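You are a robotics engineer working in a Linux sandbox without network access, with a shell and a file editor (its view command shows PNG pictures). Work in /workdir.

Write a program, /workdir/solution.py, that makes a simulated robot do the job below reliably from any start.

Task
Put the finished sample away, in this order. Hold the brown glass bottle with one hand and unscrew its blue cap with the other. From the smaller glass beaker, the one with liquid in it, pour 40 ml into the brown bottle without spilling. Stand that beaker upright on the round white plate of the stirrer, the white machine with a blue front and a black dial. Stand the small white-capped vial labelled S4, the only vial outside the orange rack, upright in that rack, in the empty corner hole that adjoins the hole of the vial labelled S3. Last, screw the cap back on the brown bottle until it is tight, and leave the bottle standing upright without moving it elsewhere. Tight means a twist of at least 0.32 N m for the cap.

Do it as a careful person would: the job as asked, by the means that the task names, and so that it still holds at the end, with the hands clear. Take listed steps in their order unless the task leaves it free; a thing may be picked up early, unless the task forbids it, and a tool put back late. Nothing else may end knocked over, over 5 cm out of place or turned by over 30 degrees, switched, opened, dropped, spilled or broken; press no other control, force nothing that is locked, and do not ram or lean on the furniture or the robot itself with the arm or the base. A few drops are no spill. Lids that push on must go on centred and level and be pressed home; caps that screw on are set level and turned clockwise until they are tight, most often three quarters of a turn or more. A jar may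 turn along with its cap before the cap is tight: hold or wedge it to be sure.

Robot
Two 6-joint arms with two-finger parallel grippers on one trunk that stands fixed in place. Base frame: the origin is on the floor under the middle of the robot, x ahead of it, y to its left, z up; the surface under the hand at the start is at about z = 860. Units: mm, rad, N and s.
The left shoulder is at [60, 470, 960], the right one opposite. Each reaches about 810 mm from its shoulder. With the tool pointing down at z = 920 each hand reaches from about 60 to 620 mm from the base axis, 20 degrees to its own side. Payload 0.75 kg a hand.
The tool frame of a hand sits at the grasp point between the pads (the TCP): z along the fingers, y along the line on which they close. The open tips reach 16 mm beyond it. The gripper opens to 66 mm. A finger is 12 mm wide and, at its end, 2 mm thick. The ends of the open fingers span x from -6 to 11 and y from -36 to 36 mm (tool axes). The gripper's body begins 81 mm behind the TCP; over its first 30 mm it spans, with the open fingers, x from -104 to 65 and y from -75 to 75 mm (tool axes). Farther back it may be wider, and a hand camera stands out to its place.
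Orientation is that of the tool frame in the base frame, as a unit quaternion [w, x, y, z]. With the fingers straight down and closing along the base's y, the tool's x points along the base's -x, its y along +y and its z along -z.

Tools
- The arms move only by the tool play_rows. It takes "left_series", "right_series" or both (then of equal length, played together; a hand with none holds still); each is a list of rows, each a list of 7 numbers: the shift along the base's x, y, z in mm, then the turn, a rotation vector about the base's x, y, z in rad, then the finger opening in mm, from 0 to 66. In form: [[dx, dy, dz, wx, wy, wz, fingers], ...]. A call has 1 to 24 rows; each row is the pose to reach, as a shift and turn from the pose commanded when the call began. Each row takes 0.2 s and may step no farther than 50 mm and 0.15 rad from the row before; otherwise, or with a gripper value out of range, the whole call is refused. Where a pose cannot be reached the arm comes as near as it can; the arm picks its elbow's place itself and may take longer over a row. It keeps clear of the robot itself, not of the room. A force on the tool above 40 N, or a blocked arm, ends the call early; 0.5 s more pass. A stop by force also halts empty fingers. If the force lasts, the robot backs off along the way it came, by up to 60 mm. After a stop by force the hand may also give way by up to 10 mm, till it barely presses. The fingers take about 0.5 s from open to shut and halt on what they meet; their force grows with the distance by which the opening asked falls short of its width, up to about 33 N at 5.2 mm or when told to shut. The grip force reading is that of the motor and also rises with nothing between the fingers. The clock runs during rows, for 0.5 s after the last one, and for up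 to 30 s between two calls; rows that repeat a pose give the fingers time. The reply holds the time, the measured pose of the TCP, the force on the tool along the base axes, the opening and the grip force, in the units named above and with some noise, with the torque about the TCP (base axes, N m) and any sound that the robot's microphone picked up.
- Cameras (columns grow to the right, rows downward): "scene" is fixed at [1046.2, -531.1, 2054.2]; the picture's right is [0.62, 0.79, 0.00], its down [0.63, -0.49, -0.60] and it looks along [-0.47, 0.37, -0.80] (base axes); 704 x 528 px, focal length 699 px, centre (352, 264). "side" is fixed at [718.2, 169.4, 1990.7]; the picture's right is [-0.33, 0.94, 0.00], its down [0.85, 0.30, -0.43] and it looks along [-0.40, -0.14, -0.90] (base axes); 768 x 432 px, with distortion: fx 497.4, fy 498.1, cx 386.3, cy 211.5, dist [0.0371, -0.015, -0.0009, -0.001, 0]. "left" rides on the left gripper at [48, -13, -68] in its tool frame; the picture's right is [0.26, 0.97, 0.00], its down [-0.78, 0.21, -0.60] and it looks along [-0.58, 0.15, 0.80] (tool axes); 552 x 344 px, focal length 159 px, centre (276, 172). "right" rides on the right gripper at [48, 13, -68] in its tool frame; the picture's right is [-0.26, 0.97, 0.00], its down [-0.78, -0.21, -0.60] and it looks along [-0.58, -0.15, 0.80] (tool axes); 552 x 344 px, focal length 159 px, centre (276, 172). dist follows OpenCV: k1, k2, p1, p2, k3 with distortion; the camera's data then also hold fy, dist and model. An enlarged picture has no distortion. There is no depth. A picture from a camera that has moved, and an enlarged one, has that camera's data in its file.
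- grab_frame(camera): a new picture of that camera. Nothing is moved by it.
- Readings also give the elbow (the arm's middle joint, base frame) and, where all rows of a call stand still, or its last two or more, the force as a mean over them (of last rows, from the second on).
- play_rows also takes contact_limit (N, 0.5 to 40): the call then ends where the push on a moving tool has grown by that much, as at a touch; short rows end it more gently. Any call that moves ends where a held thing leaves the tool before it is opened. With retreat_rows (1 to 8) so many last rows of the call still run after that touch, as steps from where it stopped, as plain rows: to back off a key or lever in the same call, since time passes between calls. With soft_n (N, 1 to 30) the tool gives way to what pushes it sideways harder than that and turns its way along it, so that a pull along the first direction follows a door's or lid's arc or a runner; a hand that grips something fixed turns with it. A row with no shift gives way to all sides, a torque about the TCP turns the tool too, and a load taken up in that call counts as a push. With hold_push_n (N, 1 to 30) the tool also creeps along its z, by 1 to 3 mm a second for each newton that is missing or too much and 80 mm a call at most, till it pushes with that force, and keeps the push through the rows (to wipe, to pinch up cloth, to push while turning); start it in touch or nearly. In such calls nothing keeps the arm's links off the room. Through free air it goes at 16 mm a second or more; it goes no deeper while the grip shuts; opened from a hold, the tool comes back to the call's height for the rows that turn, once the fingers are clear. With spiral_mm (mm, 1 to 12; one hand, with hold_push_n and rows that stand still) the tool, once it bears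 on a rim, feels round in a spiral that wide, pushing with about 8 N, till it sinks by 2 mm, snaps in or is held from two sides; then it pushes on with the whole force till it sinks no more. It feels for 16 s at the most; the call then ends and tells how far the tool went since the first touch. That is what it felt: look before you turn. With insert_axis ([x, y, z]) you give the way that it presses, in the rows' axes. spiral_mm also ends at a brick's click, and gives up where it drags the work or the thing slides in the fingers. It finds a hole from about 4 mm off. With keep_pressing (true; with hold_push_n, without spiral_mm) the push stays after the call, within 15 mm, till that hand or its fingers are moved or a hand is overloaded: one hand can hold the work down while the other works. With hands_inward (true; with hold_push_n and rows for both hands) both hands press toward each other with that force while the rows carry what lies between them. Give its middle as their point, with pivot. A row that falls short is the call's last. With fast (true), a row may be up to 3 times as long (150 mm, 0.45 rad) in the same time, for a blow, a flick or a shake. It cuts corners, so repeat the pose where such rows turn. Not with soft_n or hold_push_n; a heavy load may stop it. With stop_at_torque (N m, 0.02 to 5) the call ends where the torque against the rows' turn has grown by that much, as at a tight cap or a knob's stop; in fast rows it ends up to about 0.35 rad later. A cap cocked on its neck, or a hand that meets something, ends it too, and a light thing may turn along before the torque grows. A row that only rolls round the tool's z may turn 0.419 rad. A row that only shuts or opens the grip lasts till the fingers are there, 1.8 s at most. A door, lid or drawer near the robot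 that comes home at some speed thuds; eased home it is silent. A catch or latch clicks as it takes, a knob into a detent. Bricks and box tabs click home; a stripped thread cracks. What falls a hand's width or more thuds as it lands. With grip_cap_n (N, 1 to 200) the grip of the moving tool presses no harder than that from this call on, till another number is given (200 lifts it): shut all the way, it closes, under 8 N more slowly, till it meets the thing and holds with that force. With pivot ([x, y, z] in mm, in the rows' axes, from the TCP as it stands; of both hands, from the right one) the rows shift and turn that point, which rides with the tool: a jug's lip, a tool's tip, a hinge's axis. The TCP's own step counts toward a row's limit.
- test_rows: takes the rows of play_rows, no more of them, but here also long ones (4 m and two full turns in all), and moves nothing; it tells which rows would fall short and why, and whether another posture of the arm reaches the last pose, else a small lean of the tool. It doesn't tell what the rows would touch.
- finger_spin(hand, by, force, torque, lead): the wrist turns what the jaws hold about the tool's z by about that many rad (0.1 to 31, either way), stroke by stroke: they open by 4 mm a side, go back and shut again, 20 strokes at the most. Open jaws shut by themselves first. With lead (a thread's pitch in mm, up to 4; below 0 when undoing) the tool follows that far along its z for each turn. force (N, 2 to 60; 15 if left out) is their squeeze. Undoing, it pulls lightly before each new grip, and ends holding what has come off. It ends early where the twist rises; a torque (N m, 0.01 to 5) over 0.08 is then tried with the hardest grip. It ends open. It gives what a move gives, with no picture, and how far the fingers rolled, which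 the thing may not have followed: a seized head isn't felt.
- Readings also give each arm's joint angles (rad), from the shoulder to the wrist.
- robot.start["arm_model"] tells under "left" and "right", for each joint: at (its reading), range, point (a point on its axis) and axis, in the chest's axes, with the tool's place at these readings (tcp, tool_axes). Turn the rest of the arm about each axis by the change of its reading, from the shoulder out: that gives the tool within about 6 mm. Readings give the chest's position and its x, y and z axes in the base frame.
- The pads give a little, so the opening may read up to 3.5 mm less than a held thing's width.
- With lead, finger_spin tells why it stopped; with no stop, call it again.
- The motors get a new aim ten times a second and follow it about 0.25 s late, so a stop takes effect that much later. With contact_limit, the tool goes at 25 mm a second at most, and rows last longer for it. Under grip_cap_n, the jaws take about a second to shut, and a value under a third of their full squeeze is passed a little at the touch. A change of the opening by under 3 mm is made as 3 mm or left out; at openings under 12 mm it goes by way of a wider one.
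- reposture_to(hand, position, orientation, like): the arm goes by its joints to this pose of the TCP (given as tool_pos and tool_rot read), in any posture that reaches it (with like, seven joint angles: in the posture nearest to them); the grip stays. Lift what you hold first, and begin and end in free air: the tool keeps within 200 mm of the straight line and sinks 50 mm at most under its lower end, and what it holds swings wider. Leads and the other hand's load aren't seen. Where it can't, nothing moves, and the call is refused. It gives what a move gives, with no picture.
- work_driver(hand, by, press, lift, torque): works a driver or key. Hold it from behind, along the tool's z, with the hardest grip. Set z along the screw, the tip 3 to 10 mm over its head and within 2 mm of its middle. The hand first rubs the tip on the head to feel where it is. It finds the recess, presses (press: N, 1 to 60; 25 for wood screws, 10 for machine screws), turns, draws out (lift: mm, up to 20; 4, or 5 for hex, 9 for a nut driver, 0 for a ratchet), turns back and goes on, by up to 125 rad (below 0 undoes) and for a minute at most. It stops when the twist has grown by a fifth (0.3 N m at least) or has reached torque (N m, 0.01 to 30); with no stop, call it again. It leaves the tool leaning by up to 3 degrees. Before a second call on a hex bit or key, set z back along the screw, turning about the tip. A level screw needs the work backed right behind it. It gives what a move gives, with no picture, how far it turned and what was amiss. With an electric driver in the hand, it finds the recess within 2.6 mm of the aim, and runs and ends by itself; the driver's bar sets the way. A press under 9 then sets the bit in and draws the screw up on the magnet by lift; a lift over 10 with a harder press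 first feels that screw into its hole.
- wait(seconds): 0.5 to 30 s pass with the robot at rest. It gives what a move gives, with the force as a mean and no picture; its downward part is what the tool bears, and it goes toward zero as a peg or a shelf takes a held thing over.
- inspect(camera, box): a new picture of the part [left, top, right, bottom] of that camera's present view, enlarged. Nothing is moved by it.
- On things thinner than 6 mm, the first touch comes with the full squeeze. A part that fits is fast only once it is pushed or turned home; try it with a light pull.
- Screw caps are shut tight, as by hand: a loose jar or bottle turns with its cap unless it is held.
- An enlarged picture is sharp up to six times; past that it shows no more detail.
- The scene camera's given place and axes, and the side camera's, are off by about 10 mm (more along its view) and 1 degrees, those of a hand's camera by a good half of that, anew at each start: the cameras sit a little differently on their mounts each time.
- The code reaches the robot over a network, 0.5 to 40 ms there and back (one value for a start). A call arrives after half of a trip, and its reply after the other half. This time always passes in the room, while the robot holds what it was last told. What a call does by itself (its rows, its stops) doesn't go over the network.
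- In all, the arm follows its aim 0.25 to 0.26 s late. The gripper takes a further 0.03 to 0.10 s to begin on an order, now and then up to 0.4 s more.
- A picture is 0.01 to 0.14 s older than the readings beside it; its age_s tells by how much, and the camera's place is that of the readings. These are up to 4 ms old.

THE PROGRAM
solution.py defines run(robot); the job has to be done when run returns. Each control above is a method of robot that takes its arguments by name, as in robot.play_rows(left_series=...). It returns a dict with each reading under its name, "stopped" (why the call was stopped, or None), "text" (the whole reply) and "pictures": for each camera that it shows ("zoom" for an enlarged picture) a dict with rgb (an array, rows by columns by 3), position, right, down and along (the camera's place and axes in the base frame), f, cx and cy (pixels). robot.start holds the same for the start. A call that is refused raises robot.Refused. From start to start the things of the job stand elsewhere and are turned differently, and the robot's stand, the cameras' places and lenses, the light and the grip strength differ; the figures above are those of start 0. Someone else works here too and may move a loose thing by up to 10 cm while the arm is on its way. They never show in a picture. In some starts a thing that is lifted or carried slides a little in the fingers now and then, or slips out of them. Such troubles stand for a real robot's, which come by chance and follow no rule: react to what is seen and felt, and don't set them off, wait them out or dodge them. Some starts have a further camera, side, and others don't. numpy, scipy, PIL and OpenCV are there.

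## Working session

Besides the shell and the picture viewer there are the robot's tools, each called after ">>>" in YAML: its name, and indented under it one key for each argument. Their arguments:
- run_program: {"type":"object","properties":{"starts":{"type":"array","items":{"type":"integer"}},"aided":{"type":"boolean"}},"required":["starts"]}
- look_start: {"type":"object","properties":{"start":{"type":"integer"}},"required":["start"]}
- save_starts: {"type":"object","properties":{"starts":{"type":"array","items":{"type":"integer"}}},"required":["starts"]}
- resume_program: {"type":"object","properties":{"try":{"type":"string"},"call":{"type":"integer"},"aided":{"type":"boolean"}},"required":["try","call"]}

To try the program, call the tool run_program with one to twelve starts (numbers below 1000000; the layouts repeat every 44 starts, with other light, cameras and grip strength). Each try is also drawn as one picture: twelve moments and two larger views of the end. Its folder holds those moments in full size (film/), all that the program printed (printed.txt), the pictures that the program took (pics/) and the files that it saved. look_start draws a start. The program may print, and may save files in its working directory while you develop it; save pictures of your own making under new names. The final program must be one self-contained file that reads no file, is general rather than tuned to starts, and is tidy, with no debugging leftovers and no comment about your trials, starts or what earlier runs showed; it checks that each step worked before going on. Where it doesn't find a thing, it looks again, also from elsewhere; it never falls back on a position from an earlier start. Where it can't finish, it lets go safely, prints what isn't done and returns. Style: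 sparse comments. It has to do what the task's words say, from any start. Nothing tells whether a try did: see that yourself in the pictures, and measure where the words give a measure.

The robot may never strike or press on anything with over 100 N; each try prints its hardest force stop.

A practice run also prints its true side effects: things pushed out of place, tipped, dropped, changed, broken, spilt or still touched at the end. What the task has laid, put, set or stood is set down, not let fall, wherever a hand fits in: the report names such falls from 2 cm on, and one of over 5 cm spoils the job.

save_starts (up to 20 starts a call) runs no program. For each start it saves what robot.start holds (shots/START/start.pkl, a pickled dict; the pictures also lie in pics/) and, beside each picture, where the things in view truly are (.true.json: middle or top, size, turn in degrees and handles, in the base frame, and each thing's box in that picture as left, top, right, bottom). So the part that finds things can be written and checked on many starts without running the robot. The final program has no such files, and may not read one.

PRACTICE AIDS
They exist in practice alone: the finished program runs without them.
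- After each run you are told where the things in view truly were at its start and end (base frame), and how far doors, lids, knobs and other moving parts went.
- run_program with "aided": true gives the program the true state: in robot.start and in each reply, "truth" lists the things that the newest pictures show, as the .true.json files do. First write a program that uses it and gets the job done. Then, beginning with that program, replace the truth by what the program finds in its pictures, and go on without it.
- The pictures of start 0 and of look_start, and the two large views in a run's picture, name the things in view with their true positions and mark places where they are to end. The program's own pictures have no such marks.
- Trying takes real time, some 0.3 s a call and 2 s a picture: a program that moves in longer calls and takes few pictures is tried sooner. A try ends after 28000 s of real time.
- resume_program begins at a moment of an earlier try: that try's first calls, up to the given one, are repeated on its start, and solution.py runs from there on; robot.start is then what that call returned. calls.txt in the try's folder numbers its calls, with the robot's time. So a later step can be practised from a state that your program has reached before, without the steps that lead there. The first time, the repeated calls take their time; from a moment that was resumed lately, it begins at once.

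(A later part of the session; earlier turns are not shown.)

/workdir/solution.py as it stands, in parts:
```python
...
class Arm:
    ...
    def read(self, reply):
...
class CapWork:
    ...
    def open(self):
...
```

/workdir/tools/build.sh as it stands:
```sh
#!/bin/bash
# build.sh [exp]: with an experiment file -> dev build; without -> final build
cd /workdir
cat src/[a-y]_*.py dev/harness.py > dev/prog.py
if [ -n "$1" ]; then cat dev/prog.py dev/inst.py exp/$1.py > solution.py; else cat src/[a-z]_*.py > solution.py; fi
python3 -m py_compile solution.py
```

```bash
cd /workdir && cat src/a_core.py | sed -n 100,383p
```

```text
        return (np.asarray(points, float) - self.p) @ self.R[:, 2]

    def project(self, points):
        d = (np.asarray(points, float) - self.p) @ self.R
        return self.centre + self.f * d[..., :2] / np.maximum(d[..., 2:], 1e-3)

    def ray(self, uv):
        d = (np.asarray(uv, float) - self.centre) / self.f
        return np.concatenate([d, np.ones(d.shape[:-1] + (1,))], -1) @ self.R.T

    def hit(self, uv, height=0.0):
        d = self.ray(uv)
        return self.p + d * ((BENCH + height - self.p[2]) / d[..., 2:])

    def inside(self, uv, margin=0):
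        h, w = self.rgb.shape[:2]
        return (uv[..., 0] > margin) & (uv[..., 0] < w - margin) & (uv[..., 1] > margin) & (uv[..., 1] < h - margin)

    def sample(self, image, uv):
        uv = (uv - 0.5).astype(np.float32)
        return cv2.remap(image, uv[..., 0], uv[..., 1], cv2.INTER_LINEAR, borderMode=cv2.BORDER_REPLICATE)


class Arm:
    """One arm: kinematics, calibration and moves that allow for the joints' friction."""

    UPPER, UPPER_LEAN, FORE, HAND = 305.85, 0.196, 300.0, 199.8
    JOINTS = [0, 1, 3, 4, 5, 6]
    PLAY = np.array([0.0025, 0.018, 0.008, 0.002, 0.003, 0.002])
    STIFFNESS = 1000 * np.array([100.0, 265.0, 227.0, 20.0, 37.0, 12.0])
    LEAST_BEND = 0.42
    other = None

    def __init__(self, robot, side):
        self.robot, self.side = robot, side
        start = robot.start
        model = start['arm_model'][side]
        self.base = np.add(start['chest position'], model['point'][1])
        self.sign = np.array([1.0] * 6 if side == 'right' else [-1.0, 1, 1, -1, 1, -1])
        self.limits = np.array(model['range'])[self.JOINTS].T
        self.error = np.zeros(15)
        self.camera_error, self.camera_spread = np.zeros(6), np.array([5, 5, 6, 0.008, 0.008, 0.008])
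        self.grip = OPEN
        self.read(start)
        self.aim, self.push = self.q, np.zeros(6)
        R, p = self.forward(self.q)
        camera = View(start['pictures'][side])
        self.mount = R.T @ camera.R, R.T @ (camera.p - p)
        self.frame = camera.rgb.shape[1::-1], camera.f, camera.centre

    def chain(self, q):
        waist = rot_z(q[0])
        elbow = self.base + (waist @ rot_y(q[1] + self.UPPER_LEAN))[:, 2] * self.UPPER
        fore = waist @ rot_y(q[1] + q[2])
        wrist = elbow + fore[:, 2] * self.FORE
        rolled = fore @ rot_z(q[3])
        R = rolled @ rot_y(q[4]) @ rot_z(q[5])
        axes = np.array([UP, waist[:, 1], waist[:, 1], fore[:, 2], rolled[:, 1], R[:, 2]])
        return R, wrist + R[:, 2] * self.HAND, axes, np.array([self.base, self.base, elbow, wrist, wrist, wrist])

    def forward(self, q):
        return self.chain(q)[:2]

    def jacobian(self, q):
        _, p, axes, points = self.chain(q)
        return np.vstack([np.cross(axes, p - points).T, axes.T])

    def levers(self, q):
        """How far upper arm, forearm and hand stand out from the shoulder's plumb line, each up to 1."""
        R, _, axes, _ = self.chain(q)
        out = np.cross(R[:, 2], -UP)
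        return np.sin(q[1] + self.UPPER_LEAN), np.sin(q[1] + q[2]), axes @ out

    def sag(self, q):
        upper, fore, hand = self.levers(q)
        return 1e-3 * np.array([0, 18 * upper + 13 * fore + 5 * hand[1], 4 * fore + 2 * hand[2], 0, 5 * hand[4], 0])

    def offsets(self, q, error=None):
        e = self.error if error is None else error
        upper, fore, hand = self.levers(q)
        return e[:6] + [0, e[12] * (upper + 0.7 * fore), e[13] * fore, e[14] * hand[3], e[14] * hand[4], 0]

    def pose(self, q=None, error=None):
        """True axes and place of the tool at these joint readings."""
        q = self.q if q is None else q
        return self.forward(q + self.offsets(q, error))

    def eye(self, q=None, error=None):
        e = self.error if error is None else error
        R, p = self.pose(q, e)
        return R @ turn(e[9:12]) @ self.mount[0], p + R @ (self.mount[1] + e[6:9])

    def balls(self, q):
        """Balls (x, y, z, radius) that roughly cover the arm."""
        R, p, _, joints = self.chain(q)
        nodes = np.c_[[self.base - 100 * UP, self.base, joints[2], joints[3], p - 130 * R[:, 2], p - 90 * R[:, 2], p],
                      [60, 50, 45, 45, 45, 80, 25]]
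        parts = np.c_[p + np.array([[-86, 0, -105], [0, 30, -10], [0, -30, -10]]) @ R.T, [42, 25, 25]]
        return np.vstack([np.linspace(a, b, n) for a, b, n in zip(nodes, nodes[1:], (2, 7, 9, 2, 1, 4))] + [parts])

    def hides(self, eye, points, q=None):
        """Which points the arm hides from an eye."""
        balls = self.balls(self.q if q is None else q)
        rays = np.reshape(points, (-1, 3)) - eye
        length = np.linalg.norm(rays, axis=1, keepdims=True)
        along = rays / length @ (balls[:, :3] - eye).T
        return np.any((((balls[:, :3] - eye) ** 2).sum(1) - along ** 2 < balls[:, 3] ** 2) & (along < length), axis=1)

    def stretch(self, q):
        return norm(self.chain(q)[3][3] - self.base)

    def solve(self, R, p, near=None):
        """Joint readings that truly put the tool at this pose, or None."""
        w = p - R[:, 2] * self.HAND - self.base
        out = np.hypot(w[0], w[1])
        c = (w @ w - self.UPPER ** 2 - self.FORE ** 2) / (2 * self.UPPER * self.FORE)
        if not -1 < c < np.cos(self.LEAST_BEND - self.UPPER_LEAN):
            return None
        bend = np.arccos(c)
        lean = np.arctan2(out, w[2]) - np.arctan2(self.FORE * np.sin(bend), self.UPPER + self.FORE * np.cos(bend))
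        M = (rot_z(bearing(w)) @ rot_y(lean + bend)).T @ R
        found = []
        for s in (1, -1):
            q = np.array([bearing(w), lean - self.UPPER_LEAN, bend + self.UPPER_LEAN, np.arctan2(s * M[1, 2], s * M[0, 2]),
                          s * np.arccos(np.clip(M[2, 2], -1, 1)), np.arctan2(s * M[2, 1], -s * M[2, 0])])
            q -= self.offsets(q - self.offsets(q))
            if np.all(q > self.limits[0] + 0.03) and np.all(q < self.limits[1] - 0.03):
                found.append(q)
        return min(found, key=lambda q: abs(q[3]) if near is None else np.abs(q - near).sum(), default=None)

    def read(self, reply):
        self.reply = reply
        self.width = reply[self.side + '_grip_width']
        q = np.array(reply[self.side + '_joint angles'])[self.JOINTS] * self.sign
        _, p, axes, points = self.chain(q)
        at_elbow = np.zeros((3, 6))
        at_elbow[:, :2] = np.cross(axes[:2], points[2] - self.base).T
        A = np.vstack([self.jacobian(q)[:3] / 0.15, at_elbow / 0.15, np.eye(6) / 6e-4])
        b = np.r_[(reply[self.side + '_tool_pos'] - p) / 0.15, (reply[self.side + '_elbow'] - points[2]) / 0.15, np.zeros(6)]
        self.q = q + np.linalg.lstsq(A, b, rcond=None)[0]

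    def call(self, tool, **arguments):
        reply = getattr(self.robot, tool)(**arguments)
        for arm in (self, self.other):
            arm.read(reply)
        return reply

    @property
    def lag(self):
        """How far the motors' aim leads the joints: what friction can explain, and any push asked for."""
        return self.push + np.clip(self.aim - self.push - self.q, -self.PLAY, self.PLAY)

    def play(self, aims, grip=None, **options):
        """Send motor aims (joint space) as rows; gives why it stopped, or None."""
        self.grip = self.grip if grip is None else float(np.clip(grip, 0, OPEN))
        while len(aims):
            last = self.q + self.lag
            R0, p0 = Ra, pa = self.forward(last - self.sag(last))
            rows = []
            while len(aims) and len(rows) < 24:
                share = 1.0
                while True:
                    aim = last + share * (aims[0] - last)
                    R, p = self.forward(aim - self.sag(aim))
                    if norm(p - pa) < 48 and norm(turn_of(R @ Ra.T)) < 0.145:
                        break
                    share *= 0.7
                aims = aims[1:] if share == 1 else aims
                last, Ra, pa = aim, R, p
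                rows.append([float(v) for v in (*(p - p0), *turn_of(R @ R0.T), self.grip)])
            stop = self.call('play_rows', **{self.side + '_series': rows}, **options)['stopped']
            self.aim = last
            if stop:
                for arm in (self, self.other):
                    arm.aim, arm.push = arm.q + arm.sag(arm.q), np.zeros(6)
                return stop
        return None

    def give(self):
        """How far the tool yields upward, in mm for each newton."""
        return float(self.jacobian(self.q)[2] ** 2 @ (1 / self.STIFFNESS))

    def press(self, force):
        """Keep bearing down with this force on what the tool rests on."""
        push = -force * self.jacobian(self.q)[2] / self.STIFFNESS
        if not self.play([self.q + self.lag + s * (push - self.push) for s in (0.3, 0.6, 0.85, 1)]):
            self.push = push

    def follow(self, path, rest=0, **options):
        """Pass through joint readings, one a row, leading each joint by its friction."""
        aims, lag, last = [], self.lag, self.q
        for q in path:
            lag = np.clip(lag + 6 * (q - last), -self.PLAY, self.PLAY)
            aims.append(q + lag)
            last = q
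        return self.play(aims + aims[-1:] * rest, **options)

    @staticmethod
    def eased(rows):
        """Shares of a way that takes this many rows at full speed, with a soft start and stop."""
        n = int(np.ceil(rows)) + (3 if rows > 1 else 1)
        k = np.arange(n)
        speed = np.minimum(1, np.minimum((k + 1) / 2.5, (n - k - 0.5) / 3))
        return np.cumsum(speed) / speed.sum()

    def swing(self, goal, speed=180.0, **options):
        """Go to joint readings by the joints."""
        poses = [self.forward(self.q + s * (goal - self.q)) for s in np.linspace(0, 1, 9)]
        way = max(max(norm(b[1] - a[1]), 300 * norm(turn_of(b[0] @ a[0].T))) for a, b in zip(poses, poses[1:])) * 8
        way = max(way, 150 * np.abs(goal - self.q).max())
        return self.follow([self.q + s * (goal - self.q) for s in self.eased(way / (0.2 * speed))], **options)

    def trace(self, poses, q=None):
        """Joint readings along true poses, or None where one is out of reach."""
        path = []
        for R, p in poses:
            q = self.solve(R, p, q)
            if q is None:
                return None
            path.append(q)
        return path

    def line(self, R, p, speed=100.0, **options):
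        """Go straight to a true pose, or by the joints where a straight wrist would have to flip."""
        R0, p0 = self.pose()
        w = turn_of(R @ R0.T)
        way = max(norm(p - p0), 200 * norm(w))
        path = self.trace([(turn(s * w) @ R0, p0 + s * (p - p0)) for s in self.eased(way / (0.2 * speed))], self.q)
        if path is None or abs(self.q[4]) < 0.05 or np.abs(np.diff([self.q] + path, axis=0)).max() > 0.5:
            goal = self.solve(R, p, self.q)
            if goal is None:
                raise Failed(f'the {self.side} hand does not reach {np.round(p)}')
            return self.swing(goal, speed, **options)
        return self.follow(path, **options)

    def nudge(self, R, p, slack, tilt, point):
        """Bring a point of the tool to its place at this pose. Shoulder and elbow stick, so they move only if they must."""
        Rn, pn = self.pose()
        J = self.jacobian(self.q + self.offsets(self.q))
        J[:3] += np.cross(J[3:].T, Rn @ point).T
        scale = np.r_[slack, [tilt] * 3]
        A, b = J / scale[:, None], np.r_[p + R @ point - pn - Rn @ point, turn_of(R @ Rn.T)] / scale
        for free in ([0, 3, 4, 5], [0, 2, 3, 4, 5], [0, 1, 3, 4, 5], list(range(6))):
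            step = np.zeros(6)
            step[free] = np.linalg.solve(A[:, free].T @ A[:, free] + 100 * np.eye(len(free)), A[:, free].T @ b)
            if norm(b - A @ step) < 0.8:
                break
        lag = np.where(np.abs(step) > 4e-4, np.sign(step) * self.PLAY, self.lag)
        lag[1:3] = np.where(step[1:3] == 0, 0.3 * self.lag[1:3], lag[1:3])
        first, last = self.q + 0.3 * self.lag + 0.7 * lag, self.q + step + lag
        return self.play([first + s * (last - first) for s in (0, 0.3, 0.55, 0.75, 0.9, 1, 1)])

    def settle(self, R, p, across=0.7, height=2.0, tilt=0.02, point=np.zeros(3), tries=6):
        """Correct the rest error of a point of the tool."""
        for _ in range(tries):
            Rn, pn = self.pose()
            miss = p + R @ point - pn - Rn @ point
            if norm(miss[:2]) < across and abs(miss[2]) < height and norm(turn_of(R @ Rn.T)) < tilt:
                return True
            self.nudge(R, p, [across / 3, across / 3, height], tilt, point)
        return False

    def fingers(self, width, rest=1, **options):
        return self.play([self.q + self.lag] * (1 + rest), grip=width, **options)

    def look(self, target=None, radius=None):
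        """A picture from the hand, enlarged round a target if one is given."""
        (w, h), f, centre = self.frame
        R, p = self.eye()
        box = [0, 0, w, h] if target is None else box_round((target - p) @ R, radius, f, centre, w, h)
        view = View(self.robot.inspect(camera=self.side, box=box)['pictures']['zoom']).placed(R, p)
        view.q = self.q.copy()
        return view


def box_round(d, radius, f, centre, w, h):
    """Part of a w by h picture that shows a ball at d (camera axes)."""
    if d[2] < 20:
        return [0, 0, w, h]
    uv = centre + f * d[:2] / d[2]
    half_h = float(np.clip(radius * f * norm(d) / d[2] ** 2, h / 12, h / 2))
    half = np.array([half_h * w / h, half_h])
    uv = np.clip(uv, half, [w, h] - half)
    return [int(round(v)) for v in (*(uv - half), *(uv + half))]
```

```bash
cd /workdir/dev && cat calls.py; python3 calls.py 063_start207 right 205 213; python3 calls.py 063_start208 right 208 217
```

```text
from dbg import *
run,side,a,b=sys.argv[1],sys.argv[2],int(sys.argv[3]),int(sys.argv[4]); names=sys.argv[5:]
f=open('/workdir/runs/%s/log.pkl'%run,'rb')
while True:
    try: e=pickle.load(f)
    except EOFError: break
    if a<=e['n']<=b and side+'_tool_pos' in e['out']:
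        o=e['out']; rows=e['kw'].get(side+'_series')
        print(e['n'],'t%.1f'%o['t'],len(rows) if rows else '-',np.array(rows[-1]) if rows else '',np.array(o[side+'_tool_pos'])-[0,0,860],'w',o[side+'_grip_width'],'F',np.array(o[side+'_ft_force']),'q',' '.join('%.2f'%x for x in np.array(o[side+'_joint angles'])[[0,1,3,4,5,6]]),(o['stopped'] or '')[:50],*[(t['centre'],t['yaw'],t['tilt']) for t in o.get('truth',[]) if t['name'] in names])
205 t411.7 7 [-0.8 -0.1 -2.6 -0.   0.   0.   0. ] [ 441.8 -287.7   40.3] w 49.6 F [-8.5 -6.4  8.5] q 0.46 0.05 2.35 0.26 -0.08 -0.27 
206 t412.6 2 [ 2.  -0.7  6.1  0.  -0.  -0.   0. ] [ 442.  -287.6   40.4] w 49.6 F [-3.5 -1.   5.2] q 0.46 0.05 2.35 0.29 -0.08 -0.30 
207 t413.4 1 [0. 0. 0. 0. 0. 0. 0.] [ 441.9 -287.6   40.5] w 49.6 F [-3.9 -0.5  4.4] q 0.46 0.05 2.35 0.29 -0.08 -0.30 
208 t415.1 3 [ 0.  0.  0.  0.  0.  0. 66.] [ 441.9 -287.5   40.6] w 65.6 F [-1.3  0.  -1.1] q 0.46 0.05 2.35 0.29 -0.08 -0.30 
209 t417.5 8 [-47.3 -21.9  24.4  -0.    0.    0.   66. ] [ 396.2 -308.7   56.2] w 65.6 F [11.7  9.1 -4.9] q 0.45 -0.14 2.50 0.66 -0.02 -0.68 
210 t418.4 9 [-14.2  -5.2  45.6   0.   -0.   -0.   66. ] [ 394.5 -308.1   59.1] w 65.6 F [ 9.8  8.5 -4.1] q 0.45 -0.16 2.50 0.75 -0.01 -0.77 
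211 t419.4 10 [-13.   -7.   41.2   0.   -0.   -0.   66. ] [ 394.  -307.3   62.6] w 65.6 F [ 9.1  5.9 -3.3] q 0.46 -0.17 2.50 0.77 -0.01 -0.78 
212 t420.5 -  [ 392.9 -305.7   62.3] w 65.6 F [11.9  4.4 -1.3] q 0.46 -0.17 2.50 0.78 -0.01 -0.79 
213 t421.2 -  [ 392.7 -305.8   62.2] w 65.6 F [11.3  5.1 -0.3] q 0.46 -0.17 2.50 0.78 -0.01 -0.79 
208 t422.9 2 [ 2.   0.3  6.8  0.  -0.  -0.   0. ] [ 373.4 -255.    42.8] w 49.8 F [ 1.  -0.5  9.4] q 0.60 -0.05 2.59 0.01 -0.37 -0.01 
209 t423.6 1 [0. 0. 0. 0. 0. 0. 0.] [ 373.4 -255.    42.8] w 49.8 F [0.9 0.5 8.5] q 0.60 -0.05 2.59 0.01 -0.37 -0.01 
210 t425.7 3 [ 0.  0.  0.  0.  0.  0. 66.] [ 373.4 -255.    42.9] w 65.8 F [1.2 2.3 2. ] q 0.60 -0.05 2.59 0.01 -0.37 -0.01 
211 t427.9 8 [-42.1 -28.5  25.4   0.   -0.   -0.   66. ] [ 330.3 -282.7   60.8] w 65.8 F [11.5  5.7 -7.6] q 0.61 -0.29 2.73 0.02 -0.26 -0.02 
212 t429.6 6 [ -9.4 -14.1  42.3  -0.   -0.   -0.   66. ] [ 319.6 -297.8   98.9] w 65.8 F [  2.7   4.  -10.4] q 0.59 -0.51 2.71 0.13 -0.02 -0.15 
213 t430.3 1 [ 0.  0.  0.  0.  0.  0. 66.] [ 319.6 -297.8   99.7] w 65.8 F [ 1.5  3.6 -8.5] q 0.59 -0.51 2.71 0.16 -0.01 -0.17 
214 t431.0 6 [-1.6 -1.  32.8 -0.   0.  -0.  66. ] [ 319.6 -297.8   99.7] w 65.8 F [ 2.1  4.  -9.4] q 0.59 -0.51 2.71 0.17 -0.01 -0.19 
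215 t431.9 6 [-1.  -1.  32.6  0.   0.  -0.  66. ] [ 319.1 -298.   100. ] w 65.8 F [ -0.2   3.1 -11.8] q 0.59 -0.51 2.71 0.18 -0.01 -0.20 
216 t433.0 -  [ 319.3 -297.9  100.2] w 65.8 F [  1.5   3.2 -11.4] q 0.59 -0.51 2.71 0.18 -0.00 -0.20 
217 t433.7 -  [ 319.5 -297.8  100.9] w 65.8 F [ 2.8  3.  -8. ] q 0.59 -0.52 2.71 0.19 -0.00 -0.21 
```

```bash
cd /workdir/dev && python3 calls.py 063_start207 right 212 226; python3 calls.py 063_start208 right 216 230; cd ..; sed -n 208,222p runs/063_start207/calls.txt | cut -c1-200; cat src/z_run.py; cat src/f_job.py
```

```text
212 t420.5 -  [ 392.9 -305.7   62.3] w 65.6 F [11.9  4.4 -1.3] q 0.46 -0.17 2.50 0.78 -0.01 -0.79 
213 t421.2 -  [ 392.7 -305.8   62.2] w 65.6 F [11.3  5.1 -0.3] q 0.46 -0.17 2.50 0.78 -0.01 -0.79 
214 t422.0 13 [-1.5  0.9 32.7  0.  -0.   0.  66. ] [ 392.6 -305.8   62.2] w 65.6 F [10.5  5.6 -0.7] q 0.46 -0.17 2.50 0.78 -0.01 -0.79 
215 t425.3 13 [-1.3  0.7 32.8  0.  -0.   0.  66. ] [ 389.  -307.3   89.9] w 65.6 F [  0.    0.1 -11.7] q 0.46 -0.26 2.46 -0.01 0.14 -0.01 
216 t427.7 8 [ -5.4  -0.7 111.7   0.    0.    0.   66. ] [ 386.8 -305.   200.8] w 65.6 F [ 1.9  3.  -5.9] q 0.46 -0.43 2.20 0.02 0.58 -0.03 
217 t430.0 9 [ -72.4 -126.4   84.6   -0.1    0.4   -0.3   66. ] [ 317.8 -430.5  289.9] w 65.6 F [  1.4   2.3 -10.1] q 0.14 -0.53 1.81 0.02 1.48 -0.04 
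218 t430.8 1 [ 0.  0.  0.  0.  0.  0. 66.] [ 317.8 -430.6  290.2] w 65.6 F [ 1.8  2.5 -8.3] q 0.14 -0.53 1.81 0.02 1.48 -0.04 
219 t434.3 15 [109.1 314.5 -91.    0.1  -0.3   0.6  66. ] [ 421.9 -120.9  200.8] w 65.6 F [-10.2 -11.4  -3.3] q 0.76 0.07 1.63 0.02 0.77 -0.04 
221 t437.6 13 [-109.6 -314.7   87.3   -0.1    0.3   -0.6   66. ] [ 318.1 -431.2  291.6] w 65.6 F [7.7 2.5 5.2] q 0.13 -0.53 1.80 0.02 1.48 -0.04 
222 t441.1 15 [109.6 314.9 -87.5   0.1  -0.3   0.6  66. ] [ 422.1 -120.4  200.5] w 65.6 F [ -9.5 -11.   -4.1] q 0.76 0.07 1.63 0.02 0.76 -0.04 
224 t441.9 1 [ 0.  0.  0.  0.  0.  0. 66.] [ 422.1 -120.   200.8] w 65.6 F [-8.  -9.1 -3.7] q 0.76 0.07 1.63 0.02 0.76 -0.04 
225 t444.3 9 [  27.5 -163.   -31.6   -0.3    0.5   -0.3   66. ] [ 449.6 -280.2  171.9] w 65.6 F [-16.5  -6.7  -8.9] q 0.45 0.16 1.46 0.02 1.39 -0.05 
216 t433.0 -  [ 319.3 -297.9  100.2] w 65.8 F [  1.5   3.2 -11.4] q 0.59 -0.51 2.71 0.18 -0.00 -0.20 
217 t433.7 -  [ 319.5 -297.8  100.9] w 65.8 F [ 2.8  3.  -8. ] q 0.59 -0.52 2.71 0.19 -0.00 -0.21 
218 t434.4 6 [-1.1 -0.8 32.6  0.  -0.  -0.  66. ] [ 319.6 -297.7  101.1] w 65.8 F [ 2.6  3.6 -6.9] q 0.59 -0.52 2.71 0.19 -0.00 -0.21 
219 t436.8 6 [-1.1 -1.  32.4  0.   0.  -0.  66. ] [ 319.7 -299.3  131.9] w 65.8 F [  3.4   0.9 -10.9] q 0.59 -0.60 2.64 -0.10 0.15 0.09 
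220 t438.7 7 [-1.9 -3.  73.3 -0.  -0.  -0.  66. ] [ 318.8 -300.7  204.7] w 65.8 F [ 4.3  0.6 -9.8] q 0.59 -0.71 2.44 -0.05 0.46 0.04 
221 t441.0 9 [   6.1 -130.2   76.5   -0.2    0.6   -0.4   66. ] [ 325.9 -430.3  288.3] w 65.8 F [ -8.    0.1 -11.5] q 0.17 -0.50 1.80 -0.03 1.48 0.01 
222 t441.7 1 [ 0.  0.  0.  0.  0.  0. 66.] [ 325.9 -430.3  288.5] w 65.8 F [ -7.3  -0.2 -10.4] q 0.17 -0.50 1.80 -0.03 1.48 0.01 
223 t445.2 15 [ 36.5 328.  -84.1   0.2  -0.3   0.7  66. ] [ 361.4 -106.3  200.7] w 65.8 F [ -7.6 -10.1  -3.7] q 0.89 -0.03 1.75 -0.02 0.74 0.01 
225 t448.6 14 [ -44.2 -329.    89.4   -0.2    0.3   -0.7   66. ] [ 321.2 -431.2  295.7] w 65.8 F [9.5 2.6 6.9] q 0.16 -0.53 1.80 -0.02 1.47 0.01 
226 t452.4 16 [ 44.4 329.4 -88.1   0.1  -0.3   0.7  66. ] [ 362.  -105.6  202.3] w 65.8 F [-6.2 -9.2 -1.6] q 0.89 -0.03 1.76 -0.03 0.73 0.01 
228 t453.1 1 [ 0.  0.  0.  0.  0.  0. 66.] [ 362.1 -105.4  202.5] w 65.8 F [-5.7 -7.9 -1.7] q 0.89 -0.03 1.76 -0.03 0.73 0.01 
229 t455.4 9 [  25.6 -149.4  -33.2   -0.4    0.4   -0.3   66. ] [ 387.4 -251.7  172.2] w 65.8 F [-9.  -4.3 -6.3] q 0.60 0.02 1.65 -0.02 1.33 0.01 
208 415.1 s play_rows
209 417.5 s play_rows
210 418.4 s play_rows
211 419.4 s play_rows
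212 420.5 s play_rows
213 421.2 s play_rows
214 422.0 s play_rows
215 425.3 s play_rows
216 427.7 s play_rows
217 430.0 s play_rows
218 430.8 s play_rows
219 434.3 s play_rows
220 434.3 s inspect
221 437.6 s play_rows
222 441.1 s play_rows


def attempt(job, name, step, tries=7):
    """Do a step, starting it anew after a trouble; tells whether it is done."""
    for again in range(tries):
        try:
            if again and job.bottle.place is not None:
                job.look_at(job.right, job.bottle)
                job.rest(job.right)
            step()
            return True
        except Exception as trouble:
            print(f'Trouble in {name}: {trouble}.')
            if not any(job.withdraw() for _ in range(3)):
                break
    return False


def run(robot):
    job = Job(robot)
    caps, pouring, racking = CapWork(job), Pouring(job), Racking(job)
    steps = [('finding the things', job.survey), ('opening the bottle', caps.open), ('pouring 40 ml', pouring.pour),
             ('standing the beaker on the stirrer', pouring.stand), ('standing vial S4 in the rack', racking.stow),
             ('closing the bottle', caps.close)]
    for k, (name, step) in enumerate(steps):
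        if not attempt(job, name, step):
            print('Not done: ' + ', '.join(name for name, _ in steps[k:]) + '.')
            return
    excess = pouring.poured - Pouring.WANTED
    print('All done.' if excess < 3 else f'Not done as asked: {excess:.1f} ml too much went into the bottle.')


class Job:
    """The bench, the two hands and the ways of finding things that all steps share."""

    def __init__(self, robot):
        self.robot = robot
        self.things = Bottle(), Cap(), Beaker(), Vial(), Rack(), Plate(), LargeBeaker()
        self.bottle, self.cap, self.beaker, self.vial, self.rack, self.plate, self.large_beaker = self.things
        self.left, self.right = self.hands = [Hand(robot, side, self.things, self.mind_bottle) for side in ('left', 'right')]
        self.left.other, self.right.other = self.right, self.left
        self.bench = Bench(robot, self.hands)
        self.missed = None

    def mind_bottle(self):
        """The tall bottle is easily knocked over: see that nobody has moved it, as far as it shows beside the arms."""
        bottle, place = self.bottle, self.bottle.place
        if place is None or (self.missed is not None and apart(self.missed, place) < 6):
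            return
        view = self.bench.zoom(bottle.middle(), 170)

        def clear(points):
            behind = view.p + 1.3 * (place + points - view.p)
            return (points[:, 2] < 110) & ~self.left.hides(view.p, behind) & ~self.right.hides(view.p, behind)

        body = copy.copy(bottle.BODY[0])
        body.keep = clear
        if body.seek(view, lambda points: place + points, 1)[3] < 35:
            return
        seen, _, share = fit([view], [body], place, reaches=(8, 4, 2, 1.3))
        if share[0] > 0.25 and apart(seen, place) < 10:
            return
        found = copy.copy(bottle)
        if found.search(Plane(place[:2] - 140, place[:2] + 140), [view], self.others(bottle)) and found.confirm(view):
            if apart(found.place, place) < 10:
                return
            bottle.place = found.place
        self.missed = place
        raise Failed('the bottle is no longer where it was')

    def pictures(self, hand, stops):
        views = []
        for q in stops:
            if q is not None and hand.room([q]) > 25:
                hand.travel(q, speed=220)
                views.append(hand.look())
        return views

    def rest(self, hand):
        """Lift a hand and draw it back to its own side."""
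        hand.rise()
        heading = -0.15 * np.sign(hand.base[1])
        hand.go(facing(heading, 1.2), at(hand.base + 260 * level(heading), 290), speed=220)

    def survey(self):
        for hand in self.hands:
            hand.travel(self.bench.parking(hand), speed=220)
        self.bench.draw()
        taken = []
        for hand in (self.right, self.left):
            views = self.pictures(hand, self.bench.tour(hand))
            self.rest(hand)
            if not self.bench.calibrate(hand, views):
                raise Failed(f'the {hand.side} arm could not be calibrated')
            taken += [(hand, view) for view in views]
        views = [view.placed(*hand.eye(view.q)) for hand, view in taken] + [self.bench.overview]
        plane = Plane((240, -600), (880, 420))
        self.large_beaker.search(plane, views)
        for thing, hand in ((self.rack, self.left), (self.plate, self.right), (self.bottle, self.right),
                            (self.beaker, self.right), (self.vial, self.left)):
            if not thing.search(plane, views, self.others(thing)):
                self.search(hand, thing)
                self.rest(hand)

    def others(self, thing):
        return [other for other in self.things if other is not thing and other.place is not None]

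    def search(self, hand, thing):
        """Look for a thing from above: round its last place, then all over the bench."""
        hand.rise()
        if thing.place is not None:
            toward = bearing(thing.place - hand.base)
            spots = [at(thing.place - back * level(toward + swerve), 240) for back, swerve in ((170, -0.6), (90, 0), (170, 0.6))]
            views = self.pictures(hand, [hand.solve(facing(bearing(thing.place - p), 1.1), p) for p in spots])
            views.append(self.bench.zoom(thing.middle(), 170))
            if thing.search(Plane(thing.place[:2] - 200, thing.place[:2] + 200), views, self.others(thing)):
                return
        views = self.pictures(hand, self.bench.tour(hand))
        self.rest(hand)
        if not thing.search(Plane((240, -600), (880, 420)), views + [self.bench.mosaic()], self.others(thing)):
            raise Failed(f'the {thing.name} is not to be found')

    @staticmethod
    def viewpoint(hand, thing, height=200):
        """A pose from which a hand looks down at a thing from before it."""
        toward = bearing(thing.place - hand.base)
        options = [(back / 100, [(facing(toward, 0.9), at(thing.place - back * level(toward), height))])
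                   for back in range(70, 300, 20)]
        return hand.best(options)[0][0]

    def inspect(self, hand, thing, plan):
        """Measure a thing from the viewpoints of a plan; if it is not there, find it and plan anew."""
        for _ in range(3):
            viewpoints, *rest = plan()
            views = []
            for R, p in viewpoints:
                hand.go(R, p)
                views.append(hand.look(thing.middle(), thing.size()))
                if not thing.confirm(views[-1]):
                    break
            else:
                return views, *rest
            self.search(hand, thing)
        raise Failed(f'the {thing.name} does not show clearly')

    def look_at(self, hand, thing):
        self.inspect(hand, thing, lambda: ([self.viewpoint(hand, thing)],))

    def verify(self, hand, thing, foot, within):
        """Make sure that a thing stands at this foot; if it is not seen there, look for it on the bench."""
        height = foot[2] - BENCH
        thing.place = at(thing.place, height)

        def seen(look):
            return thing.confirm(look(thing.middle(), thing.size() + 20), height) and apart(thing.place, foot) < within

        there = seen(hand.look)
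        if not there:
            hand.rise()
            hand.go(*self.viewpoint(hand, thing, height + 150))
            there = seen(hand.look)
        self.rest(hand)
        if not there and not seen(self.bench.zoom):
            self.search(hand, thing)
            raise Failed(f'the {thing.name} is not in its place')

    def set_aside(self, hand):
        """Stand the load where it was taken from the bench, or else on a free spot near the front."""
        thing, (heading, home) = hand.load, hand.home
        spots = [(0.0, heading, home)] if home[2] < BENCH + 10 else []
        for x in self.rack.place[0] - np.array([230, 200, 170]):
            for y in np.sign(hand.base[1]) * np.arange(160, 560, 30):
                spot = at((x, y), 0)
                nearest = min(other.gap(spot[None]) for other in self.others(thing))
                # The beaker is grasped from the side, which takes room before it.
                if thing is self.beaker:
                    cramped = 340 - apart(spot, hand.base)
                else:
                    cramped = 120 - apart(spot, self.beaker.place - 110 * level(bearing(self.beaker.place - hand.base)))
                cost = 3 + max(0, 130 - nearest) / 20 + max(0, cramped) / 20 + apart(spot, home) / 500
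                spots.append((cost, heading + bearing(spot - hand.base) - bearing(home - hand.base), spot))
        options = [(cost, [hand.carrying(rot_z(a), p + h * UP) for h in (50, 10)], a, p) for cost, a, p in spots]
        poses, heading, spot = hand.best(options)
        hand.go(*poses[0], speed=140)
        hand.put(heading, spot)
        hand.rise(110)

    def withdraw(self):
        """Set down what is carried, let go and draw both hands back; tells whether that went well."""
        clear = True
        for hand in sorted(self.hands, key=lambda hand: hand.push.any()):
            try:
                if hand.load:
                    hand.rise(hand.pose()[1][2] - BENCH + 32)
                    self.set_aside(hand)
                elif hand.grip == 0 and hand.width > 10:
                    hand.let_go(hand.width + 11)
                self.rest(hand)
                hand.fingers(OPEN, rest=0)
            except (Failed, self.robot.Refused) as trouble:
                print(f'While withdrawing: {trouble}.')
                clear = False
        return clear
```

```bash
cd /workdir && cat dev/pours.py; python3 dev/pours.py 063; python3 dev/pours.py 061
```

```text
import re,sys,glob
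sys.path.insert(0,'dev')
import numpy as np
exec(open('src/a_core.py').read()+open('src/c_fit.py').read()+open('src/d_things.py').read())
for d in sorted(sum([glob.glob('runs/%s*/log.txt'%a) for a in sys.argv[1:]],[])):
    out=[]; tip=None; true=None; c0=None; side=None
    for l in open(d):
        w=l.split()
        if 'Pouring.plan_pour' in l: side=w[4]
        if 'review Beaker tip' in l: true=w[-1]
        if 'Pouring.tip' in l: tip=w[3:6]
        if 'Pouring.measure' in l:
            c=float(w[-1])
            if tip: out.append('%.1f>%.1f s%s at %s/%s(%s) off%+.1f'%(c0,c,side,tip[1][:4],tip[2][:4],true,(float(tip[2]) if tip[2]!='None' else np.nan)-np.degrees(Beaker.tilt_for(c))))
            tip=None; c0=c
    print(d[5:-8],' | '.join(out))
063_start207 58.1>23.3 s0.50 at 75.3/71.8(53) off-2.4 | 23.3>16.0 s0.50 at 76.5/76.5(68) off-1.7
063_start208 54.8>17.0 s0.25 at 77.3/77.0(54) off-0.6 | 17.0>15.8 s0.25 at 78.7/78.6(71) off+0.3
063_start209 57.1>19.0 s0.25 at 75.9/75.9(53) off-0.6 | 19.0>16.9 s0.25 at 77.4/77.4(70) off-0.3
063_start210 54.7>14.9 s0.25 at 77.3/77.3(54) off-1.6
063_start211 56.0>17.1 s0.00 at 76.5/76.6(53) off-1.0
063_start212 55.9>18.9 s0.00 at 76.6/76.3(54) off-0.3 | 18.9>17.4 s0.00 at 77.9/77.5(71) off+0.1
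063_start213 55.3>14.6 s0.25 at 76.9/76.9(54) off-2.1
063_start214 57.8>20.2 s-0.50 at 75.5/75.6(53) off-0.2 | 20.2>18.4 s-0.50 at 76.9/76.9(69) off+0.1
063_start215 55.5>16.4 s0.25 at 76.8/77.0(54) off-0.9
063_start216 58.2>21.3 s0.25 at 75.3/74.9(52) off-0.3 | 21.2>20.9 s0.25 at 76.7/76.6(68) off+1.2 | 20.9>19.5 s0.25 at 76.7/76.2(69) off-0.0
063_start217 54.9>16.2 s0.25 at 77.2/77.1(54) off-1.0
063_start218 57.1>19.3 s0.25 at 75.9/75.8(53) off-0.5 | 19.3>19.2 s0.25 at 77.3/77.6(70) off+1.2 | 19.2>18.4 s0.25 at 77.8/77.9(70) off+1.1
061_start200 55.1>14.9 s-0.25 at 77.0/77.1(54) off-1.7
061_start201 54.9>14.3 s0.00 at 77.2/77.3(54) off-1.9
061_start202 56.1>15.5 s0.00 at 76.5/76.6(53) off-1.9
061_start203 55.8>18.6 s0.25 at 76.7/76.3(53) off-0.4 | 18.6>15.8 s0.25 at 78.0/78.1(70) off-0.3
061_start204 57.2>15.3 s0.00 at 75.8/74.7(55) off-3.9
061_start205 57.5>20.9 s-0.25 at 75.7/75.7(53) off+0.2 | 20.9>19.0 s-0.25 at 77.0/77.0(70) off+0.5 | 19.0>18.1 s-0.25 at 77.7/77.8(70) off+0.9
061_start206 54.4>14.1 s0.25 at 77.5/77.5(55) off-1.8
061_start231 56.5>18.6 s-0.50 at 76.3/76.5(54) off-0.2 | 18.6>17.8 s-0.50 at 77.7/77.3(71) off+0.2
061_start233 54.8>16.6 s0.75 at 77.2/77.1(53) off-0.7 | 16.6>14.7 s0.75 at 78.7/78.6(71) off-0.4
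061_start234 55.8>19.2 s-0.50 at 76.7/76.6(53) off+0.3 | 19.2>14.8 s-0.50 at 78.0/77.0(70) off-1.9
061_start236 54.8>15.0 s-0.50 at 77.2/77.2(54) off-1.5
061_start238 58.0>16.3 s0.75 at 75.4/75.8(53) off-2.2
```

```bash
cd /workdir && tools/build.sh && python3 -c "import ast,sys; ast.parse(open('solution.py').read())" && wc -l solution.py && grep -n "truth\|open(\|pickle\|imwrite" solution.py; cp solution.py exp/final_b.py.txt; sed -n 1,100p solution.py
```

```text
2102 solution.py
1682:    def open(self):
"""Put the finished sample away: open the bottle, pour, stow beaker and vial, close the bottle.

Units are mm, rad, N and ml. The arms are first calibrated against the bench top.
"""
import copy

import cv2
import numpy as np
from scipy.ndimage import map_coordinates
from scipy.optimize import least_squares, minimize
from scipy.spatial import cKDTree
from scipy.spatial.transform import Rotation

BENCH = 860.0
UP = np.array([0.0, 0.0, 1.0])
OPEN = 66.0


class Failed(Exception):
    """A step could not be done."""


def turn(vector):
    return Rotation.from_rotvec(vector).as_matrix()


def turn_of(matrix):
    return Rotation.from_matrix(matrix).as_rotvec()


def rot_y(a):
    c, s = np.cos(a), np.sin(a)
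    return np.array([[c, 0, s], [0, 1, 0], [-s, 0, c]])


def rot_z(a):
    c, s = np.cos(a), np.sin(a)
    return np.array([[c, -s, 0], [s, c, 0], [0, 0, 1]])


def facing(heading, pitch, roll=0.0):
    """Tool axes for fingers that point along heading, pitch below level."""
    return rot_z(heading) @ rot_y(np.pi / 2 + pitch) @ rot_z(roll)


def norm(v):
    return float(np.linalg.norm(v))


def unit(v):
    return np.asarray(v, float) / norm(v)


def wrap(a):
    return (a + np.pi) % (2 * np.pi) - np.pi


def bearing(v):
    return float(np.arctan2(v[1], v[0]))


def level(a):
    return np.array([np.cos(a), np.sin(a), 0.0])


def at(xy, height):
    return np.array([xy[0], xy[1], BENCH + height])


def apart(a, b):
    return norm(np.subtract(a[:2], b[:2]))


class View:
    """A picture with its pinhole camera."""

    def __init__(self, picture):
        self.rgb = picture['rgb']
        self.f = picture['f']
        self.centre = np.array([picture['cx'], picture['cy']], float)
        self.p = np.array(picture['position'], float)
        u, _, v = np.linalg.svd(np.array([picture[k] for k in ('right', 'down', 'along')], float).T)
        self.R = u @ v
        self.signals = {}

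    def signal(self, make):
        if make not in self.signals:
            self.signals[make] = make(self.rgb)
        return self.signals[make]

    def placed(self, R, p):
        view = copy.copy(self)
        view.R, view.p = R, p
        return view

    def shifted(self, x):
        return self.placed(turn(x[3:]) @ self.R, self.p + x[:3])

    def depth(self, points):
        return (np.asarray(points, float) - self.p) @ self.R[:, 2]
```

>>> run_program:
  starts: [312,313,314,315,316,317,318,319,320,321,322,323]

```text
start 312: the program ran to its end; ended at 911 s after 505 calls; force stops 0; side effects: none; picture: runs/064_start312/film.png
truly, at the start (base frame, mm): lab bottle middle [412.0, -63.0, 928.0], turned 157.0 degrees; small beaker middle [386.0, -207.0, 896.0], turned 52.0 degrees; stirrer plate top [700.0, -120.0, 930.0], turned -90.0 degrees; sample vial middle [400.0, 100.0, 888.0], turned -90.0 degrees; vial rack back third hole top [583.0, 134.0, 864.0], turned -87.0 degrees; cap middle [412.0, -63.0, 989.0], turned 157.0 degrees; fluorescence detector zero key middle [601.0, 640.0, 992.0], slid to -0.0 (shut 0.0, open 1.0); glass syringe middle [537.0, 374.0, 865.0], turned 86.0 degrees; fluorescence detector read key middle [601.0, 640.0, 961.0], slid to -0.0 (shut 0.0, open 1.0); vial cap middle [400.0, 100.0, 914.0], turned -90.0 degrees; cell lid middle [694.0, 511.0, 1059.0], turned to -0.0 degrees (shut 0.0, open 120.0); syringe plunger middle [531.0, 296.0, 865.0], slid to -0.0 (shut 0.0, open 60.0); sealed reference cell middle [608.0, 389.0, 891.0], turned -94.0 degrees; fluorescence detector ok key middle [600.0, 668.0, 953.0], slid to -0.0 (shut 0.0, open 1.0); medium beaker middle [535.0, -110.0, 907.0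], turned -70.0 degrees; sealed reference cell middle [606.0, 363.0, 891.0], turned -94.0 degrees
truly, at the end (base frame, mm): lab bottle middle [404.0, -60.0, 928.0], turned 151.0 degrees; small beaker middle [700.0, -119.0, 966.0], turned 43.0 degrees; stirrer plate top [700.0, -120.0, 930.0], turned -90.0 degrees; sample vial middle [585.0, 136.0, 892.0], turned -73.0 degrees; vial rack back third hole top [583.0, 134.0, 864.0], turned -87.0 degrees; measuring cylinder middle [540.0, -440.0, 985.0], turned -90.0 degrees; jar lid middle [535.0, -620.0, 929.0], turned -100.0 degrees; glass syringe middle [537.0, 374.0, 865.0], turned 86.0 degrees; weighing dish middle [538.0, -535.0, 871.0], turned -90.0 degrees; syringe plunger middle [531.0, 296.0, 865.0], slid to -0.0 (shut 0.0, open 60.0); fluorescence detector zero key middle [601.0, 640.0, 992.0], slid to -0.0 (shut 0.0, open 1.0); vial cap middle [537.0, 216.0, 918.0], turned -100.0 degrees; mixer cup middle [630.0, -330.0, 951.0], slid to -0.0 (shut 0.0, open 4.0); salt jar middle [535.0, -620.0, 896.0], turned -100.0 degrees; sealed reference cell middle [608.0, 389.0, 891.0], turned -94.0 degrees; sealed reference cell middle [606.0, 363.0, 891.0], turned -94.0 degrees
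truly, parts that move: fluorescence detector zero key slides from 0 (shut) to 1 (open) mm: -0 at the start, -0 to -0 on the way, -0 at the end; fluorescence detector read key slides from 0 (shut) to 1 (open) mm: -0 at the start, -0 to -0 on the way, -0 at the end; cell lid turns from 0 (shut) to 120 (open) degrees: -0 at the start, -0 to -0 on the way, -0 at the end; syringe plunger slides from 0 (shut) to 60 (open) mm: -0 at the start, -0 to -0 on the way, -0 at the end; fluorescence detector ok key slides from 0 (shut) to 1 (open) mm: -0 at the start, -0 to -0 on the way, -0 at the end; mixer cup slides from 0 (shut) to 4 (open) mm: -0 at the start, -0 to -0 on the way, -0 at the end; stirrer dial turns from 0 (shut) to 180 (open) degrees: 0 at the start, 0 to 0 on the way, 0 at the end; spare eject button slides from 0 (shut) to 2 (open) mm: -0 at the start, -0 to -0 on the way, -0 at the end
Poured 39.7 ml.
All done.

start 313: the program ran to its end; ended at 825 s after 488 calls; force stops 0; side effects: none; picture: runs/064_start313/film.png
truly, at the start (base frame, mm): lab bottle middle [329.0, -216.0, 928.0], turned 31.0 degrees; small beaker middle [371.0, -355.0, 896.0], turned -53.0 degrees; stirrer plate top [650.0, -270.0, 930.0], turned -90.0 degrees; sample vial middle [350.0, -50.0, 888.0], turned -90.0 degrees; vial rack back third hole top [533.0, -16.0, 864.0], turned -87.0 degrees; cap middle [329.0, -216.0, 989.0], turned 31.0 degrees; fluorescence detector ex key middle [550.0, 510.0, 999.0], slid to -0.0 (shut 0.0, open 1.0); fluorescence detector digit three key middle [550.0, 527.0, 999.0], slid to -0.0 (shut 0.0, open 1.0); fluorescence detector zero key middle [551.0, 490.0, 992.0], slid to -0.0 (shut 0.0, open 1.0); fluorescence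 detector digit two key middle [549.0, 544.0, 999.0], slid to -0.0 (shut 0.0, open 1.0); fluorescence detector digit one key middle [549.0, 560.0, 999.0], slid to -0.0 (shut 0.0, open 1.0); fluorescence detector read key middle [551.0, 490.0, 961.0], slid to -0.0 (shut 0.0, open 1.0); fluorescence detector ok key middle [550.0, 518.0, 953.0], slid to -0.0 (shut 0.0, open 1.0); medium beaker middle [485.0, -260.0, 907.0], turned -70.0 degrees; cell lid middle [644.0, 361.0, 1059.0], turned to -0.0 degrees (shut 0.0, open 120.0); sponge middle [475.0, -400.0, 873.0]
truly, at the end (base frame, mm): lab bottle middle [329.0, -213.0, 928.0], turned 35.0 degrees; small beaker middle [650.0, -269.0, 966.0], turned -54.0 degrees; stirrer plate top [650.0, -270.0, 930.0], turned -90.0 degrees; sample vial middle [534.0, -17.0, 892.0], turned -75.0 degrees; vial rack back third hole top [533.0, -15.0, 864.0], turned -87.0 degrees; cap middle [329.0, -213.0, 989.0], turned 179.0 degrees; fluorescence detector ex key middle [550.0, 510.0, 999.0], slid to -0.0 (shut 0.0, open 1.0); fluorescence detector zero key middle [551.0, 490.0, 992.0], slid to -0.0 (shut 0.0, open 1.0); measuring cylinder middle [490.0, -590.0, 985.0], turned -90.0 degrees; fluorescence detector digit three key middle [550.0, 527.0, 999.0], slid to -0.0 (shut 0.0, open 1.0); fluorescence detector digit two key middle [549.0, 544.0, 999.0], slid to -0.0 (shut 0.0, open 1.0); sponge middle [475.0, -400.0, 873.0]; fluorescence detector digit one key middle [549.0, 560.0, 999.0], slid to -0.0 (shut 0.0, open 1.0); fluorescence detector read key middle [551.0, 490.0, 961.0], slid to -0.0 (shut 0.0, open 1.0); mixer cup middle [580.0, -480.0, 951.0], slid to -0.0 (shut 0.0, open 4.0); fluorescence detector ok key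 middle [550.0, 518.0, 953.0], slid to -0.0 (shut 0.0, open 1.0)
truly, parts that move: fluorescence detector ex key slides from 0 (shut) to 1 (open) mm: -0 at the start, -0 to -0 on the way, -0 at the end; fluorescence detector digit three key slides from 0 (shut) to 1 (open) mm: -0 at the start, -0 to -0 on the way, -0 at the end; fluorescence detector zero key slides from 0 (shut) to 1 (open) mm: -0 at the start, -0 to -0 on the way, -0 at the end; fluorescence detector digit two key slides from 0 (shut) to 1 (open) mm: -0 at the start, -0 to -0 on the way, -0 at the end; fluorescence detector digit one key slides from 0 (shut) to 1 (open) mm: -0 at the start, -0 to -0 on the way, -0 at the end; fluorescence detector read key slides from 0 (shut) to 1 (open) mm: -0 at the start, -0 to -0 on the way, -0 at the end; fluorescence detector ok key slides from 0 (shut) to 1 (open) mm: -0 at the start, -0 to -0 on the way, -0 at the end; cell lid turns from 0 (shut) to 120 (open) degrees: -0 at the start, -0 to -0 on the way, -0 at the end
Poured 39.5 ml.
All done.

start 314: the program ran to its end; ended at 985 s after 546 calls; force stops 0; side effects: spilled 6 ml or g; something was spilt; picture: runs/064_start314/film.png
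truly, at the start (base frame, mm): lab bottle middle [439.0, -91.0, 928.0], turned -41.0 degrees; small beaker middle [441.0, -309.0, 896.0], turned -90.0 degrees; stirrer plate top [700.0, -220.0, 930.0], turned -90.0 degrees; sample vial middle [400.0, 0.0, 888.0], turned -90.0 degrees; vial rack back third hole top [583.0, 34.0, 864.0], turned -87.0 degrees; cap middle [439.0, -91.0, 989.0], turned -41.0 degrees; fluorescence detector zero key middle [601.0, 541.0, 992.0], slid to -0.0 (shut 0.0, open 1.0); vial cap middle [400.0, 0.0, 914.0], turned -90.0 degrees; fluorescence detector read key middle [601.0, 541.0, 961.0], slid to -0.0 (shut 0.0, open 1.0); fluorescence detector ok key middle [600.0, 569.0, 953.0], slid to -0.0 (shut 0.0, open 1.0); medium beaker middle [535.0, -210.0, 907.0], turned -70.0 degrees; cell lid middle [694.0, 411.0, 1059.0], turned to -0.0 degrees (shut 0.0, open 120.0); bottle cap middle [650.0, -95.0, 1023.0], turned -90.0 degrees; stir bar middle [538.0, -111.0, 864.0], turned -70.0 degrees; stirrer dial middle [586.0, -259.0, 894.0], turned to 0.0 degrees (shut 0.0, open 180.0); sponge middle [525.0, -350.0, 873.0]
truly, at the end (base frame, mm): lab bottle middle [438.0, -86.0, 928.0], turned -44.0 degrees; small beaker middle [698.0, -219.0, 966.0], turned -27.0 degrees; stirrer plate top [700.0, -220.0, 930.0], turned -90.0 degrees; sample vial middle [585.0, 34.0, 892.0], turned -76.0 degrees; vial rack back third hole top [583.0, 34.0, 864.0], turned -87.0 degrees; measuring cylinder middle [540.0, -540.0, 985.0], turned -90.0 degrees; fluorescence detector zero key middle [601.0, 541.0, 992.0], slid to -0.0 (shut 0.0, open 1.0); fluorescence detector read key middle [601.0, 541.0, 961.0], slid to -0.0 (shut 0.0, open 1.0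); sponge middle [532.0, -351.0, 873.0]; fluorescence detector ok key middle [600.0, 569.0, 953.0], slid to -0.0 (shut 0.0, open 1.0); mixer cup middle [630.0, -430.0, 951.0], slid to -0.0 (shut 0.0, open 4.0); cell lid middle [694.0, 411.0, 1059.0], turned to -0.0 degrees (shut 0.0, open 120.0); glass syringe middle [537.0, 274.0, 865.0], turned 86.0 degrees; cap middle [438.0, -86.0, 989.0], turned -60.0 degrees; medium beaker middle [535.0, -210.0, 907.0], turned -70.0 degrees; vortex mixer middle [630.0, -430.0, 899.0], turned -95.0 degrees
truly, parts that move: fluorescence detector zero key slides from 0 (shut) to 1 (open) mm: -0 at the start, -0 to -0 on the way, -0 at the end; fluorescence detector read key slides from 0 (shut) to 1 (open) mm: -0 at the start, -0 to -0 on the way, -0 at the end; fluorescence detector ok key slides from 0 (shut) to 1 (open) mm: -0 at the start, -0 to -0 on the way, -0 at the end; cell lid turns from 0 (shut) to 120 (open) degrees: -0 at the start, -0 to -0 on the way, -0 at the end; stirrer dial turns from 0 (shut) to 180 (open) degrees: 0 at the start, 0 to 0 on the way, 0 at the end; mixer cup slides from 0 (shut) to 4 (open) mm: -0 at the start, -0 to -0 on the way, -0 at the end; spare eject button slides from 0 (shut) to 2 (open) mm: -0 at the start, -0 to -0 on the way, -0 at the end; syringe plunger slides from 0 (shut) to 60 (open) mm: -0 at the start, -0 to -0 on the way, -0 at the end
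Trouble in pouring 40 ml: the small beaker slipped from the right hand.
Trouble in pouring 40 ml: the small beaker has slid in the fingers.
Poured 38.7 ml.
All done.

start 315: the program ran to its end; ended at 810 s after 481 calls; force stops 0; side effects: none; picture: runs/064_start315/film.png
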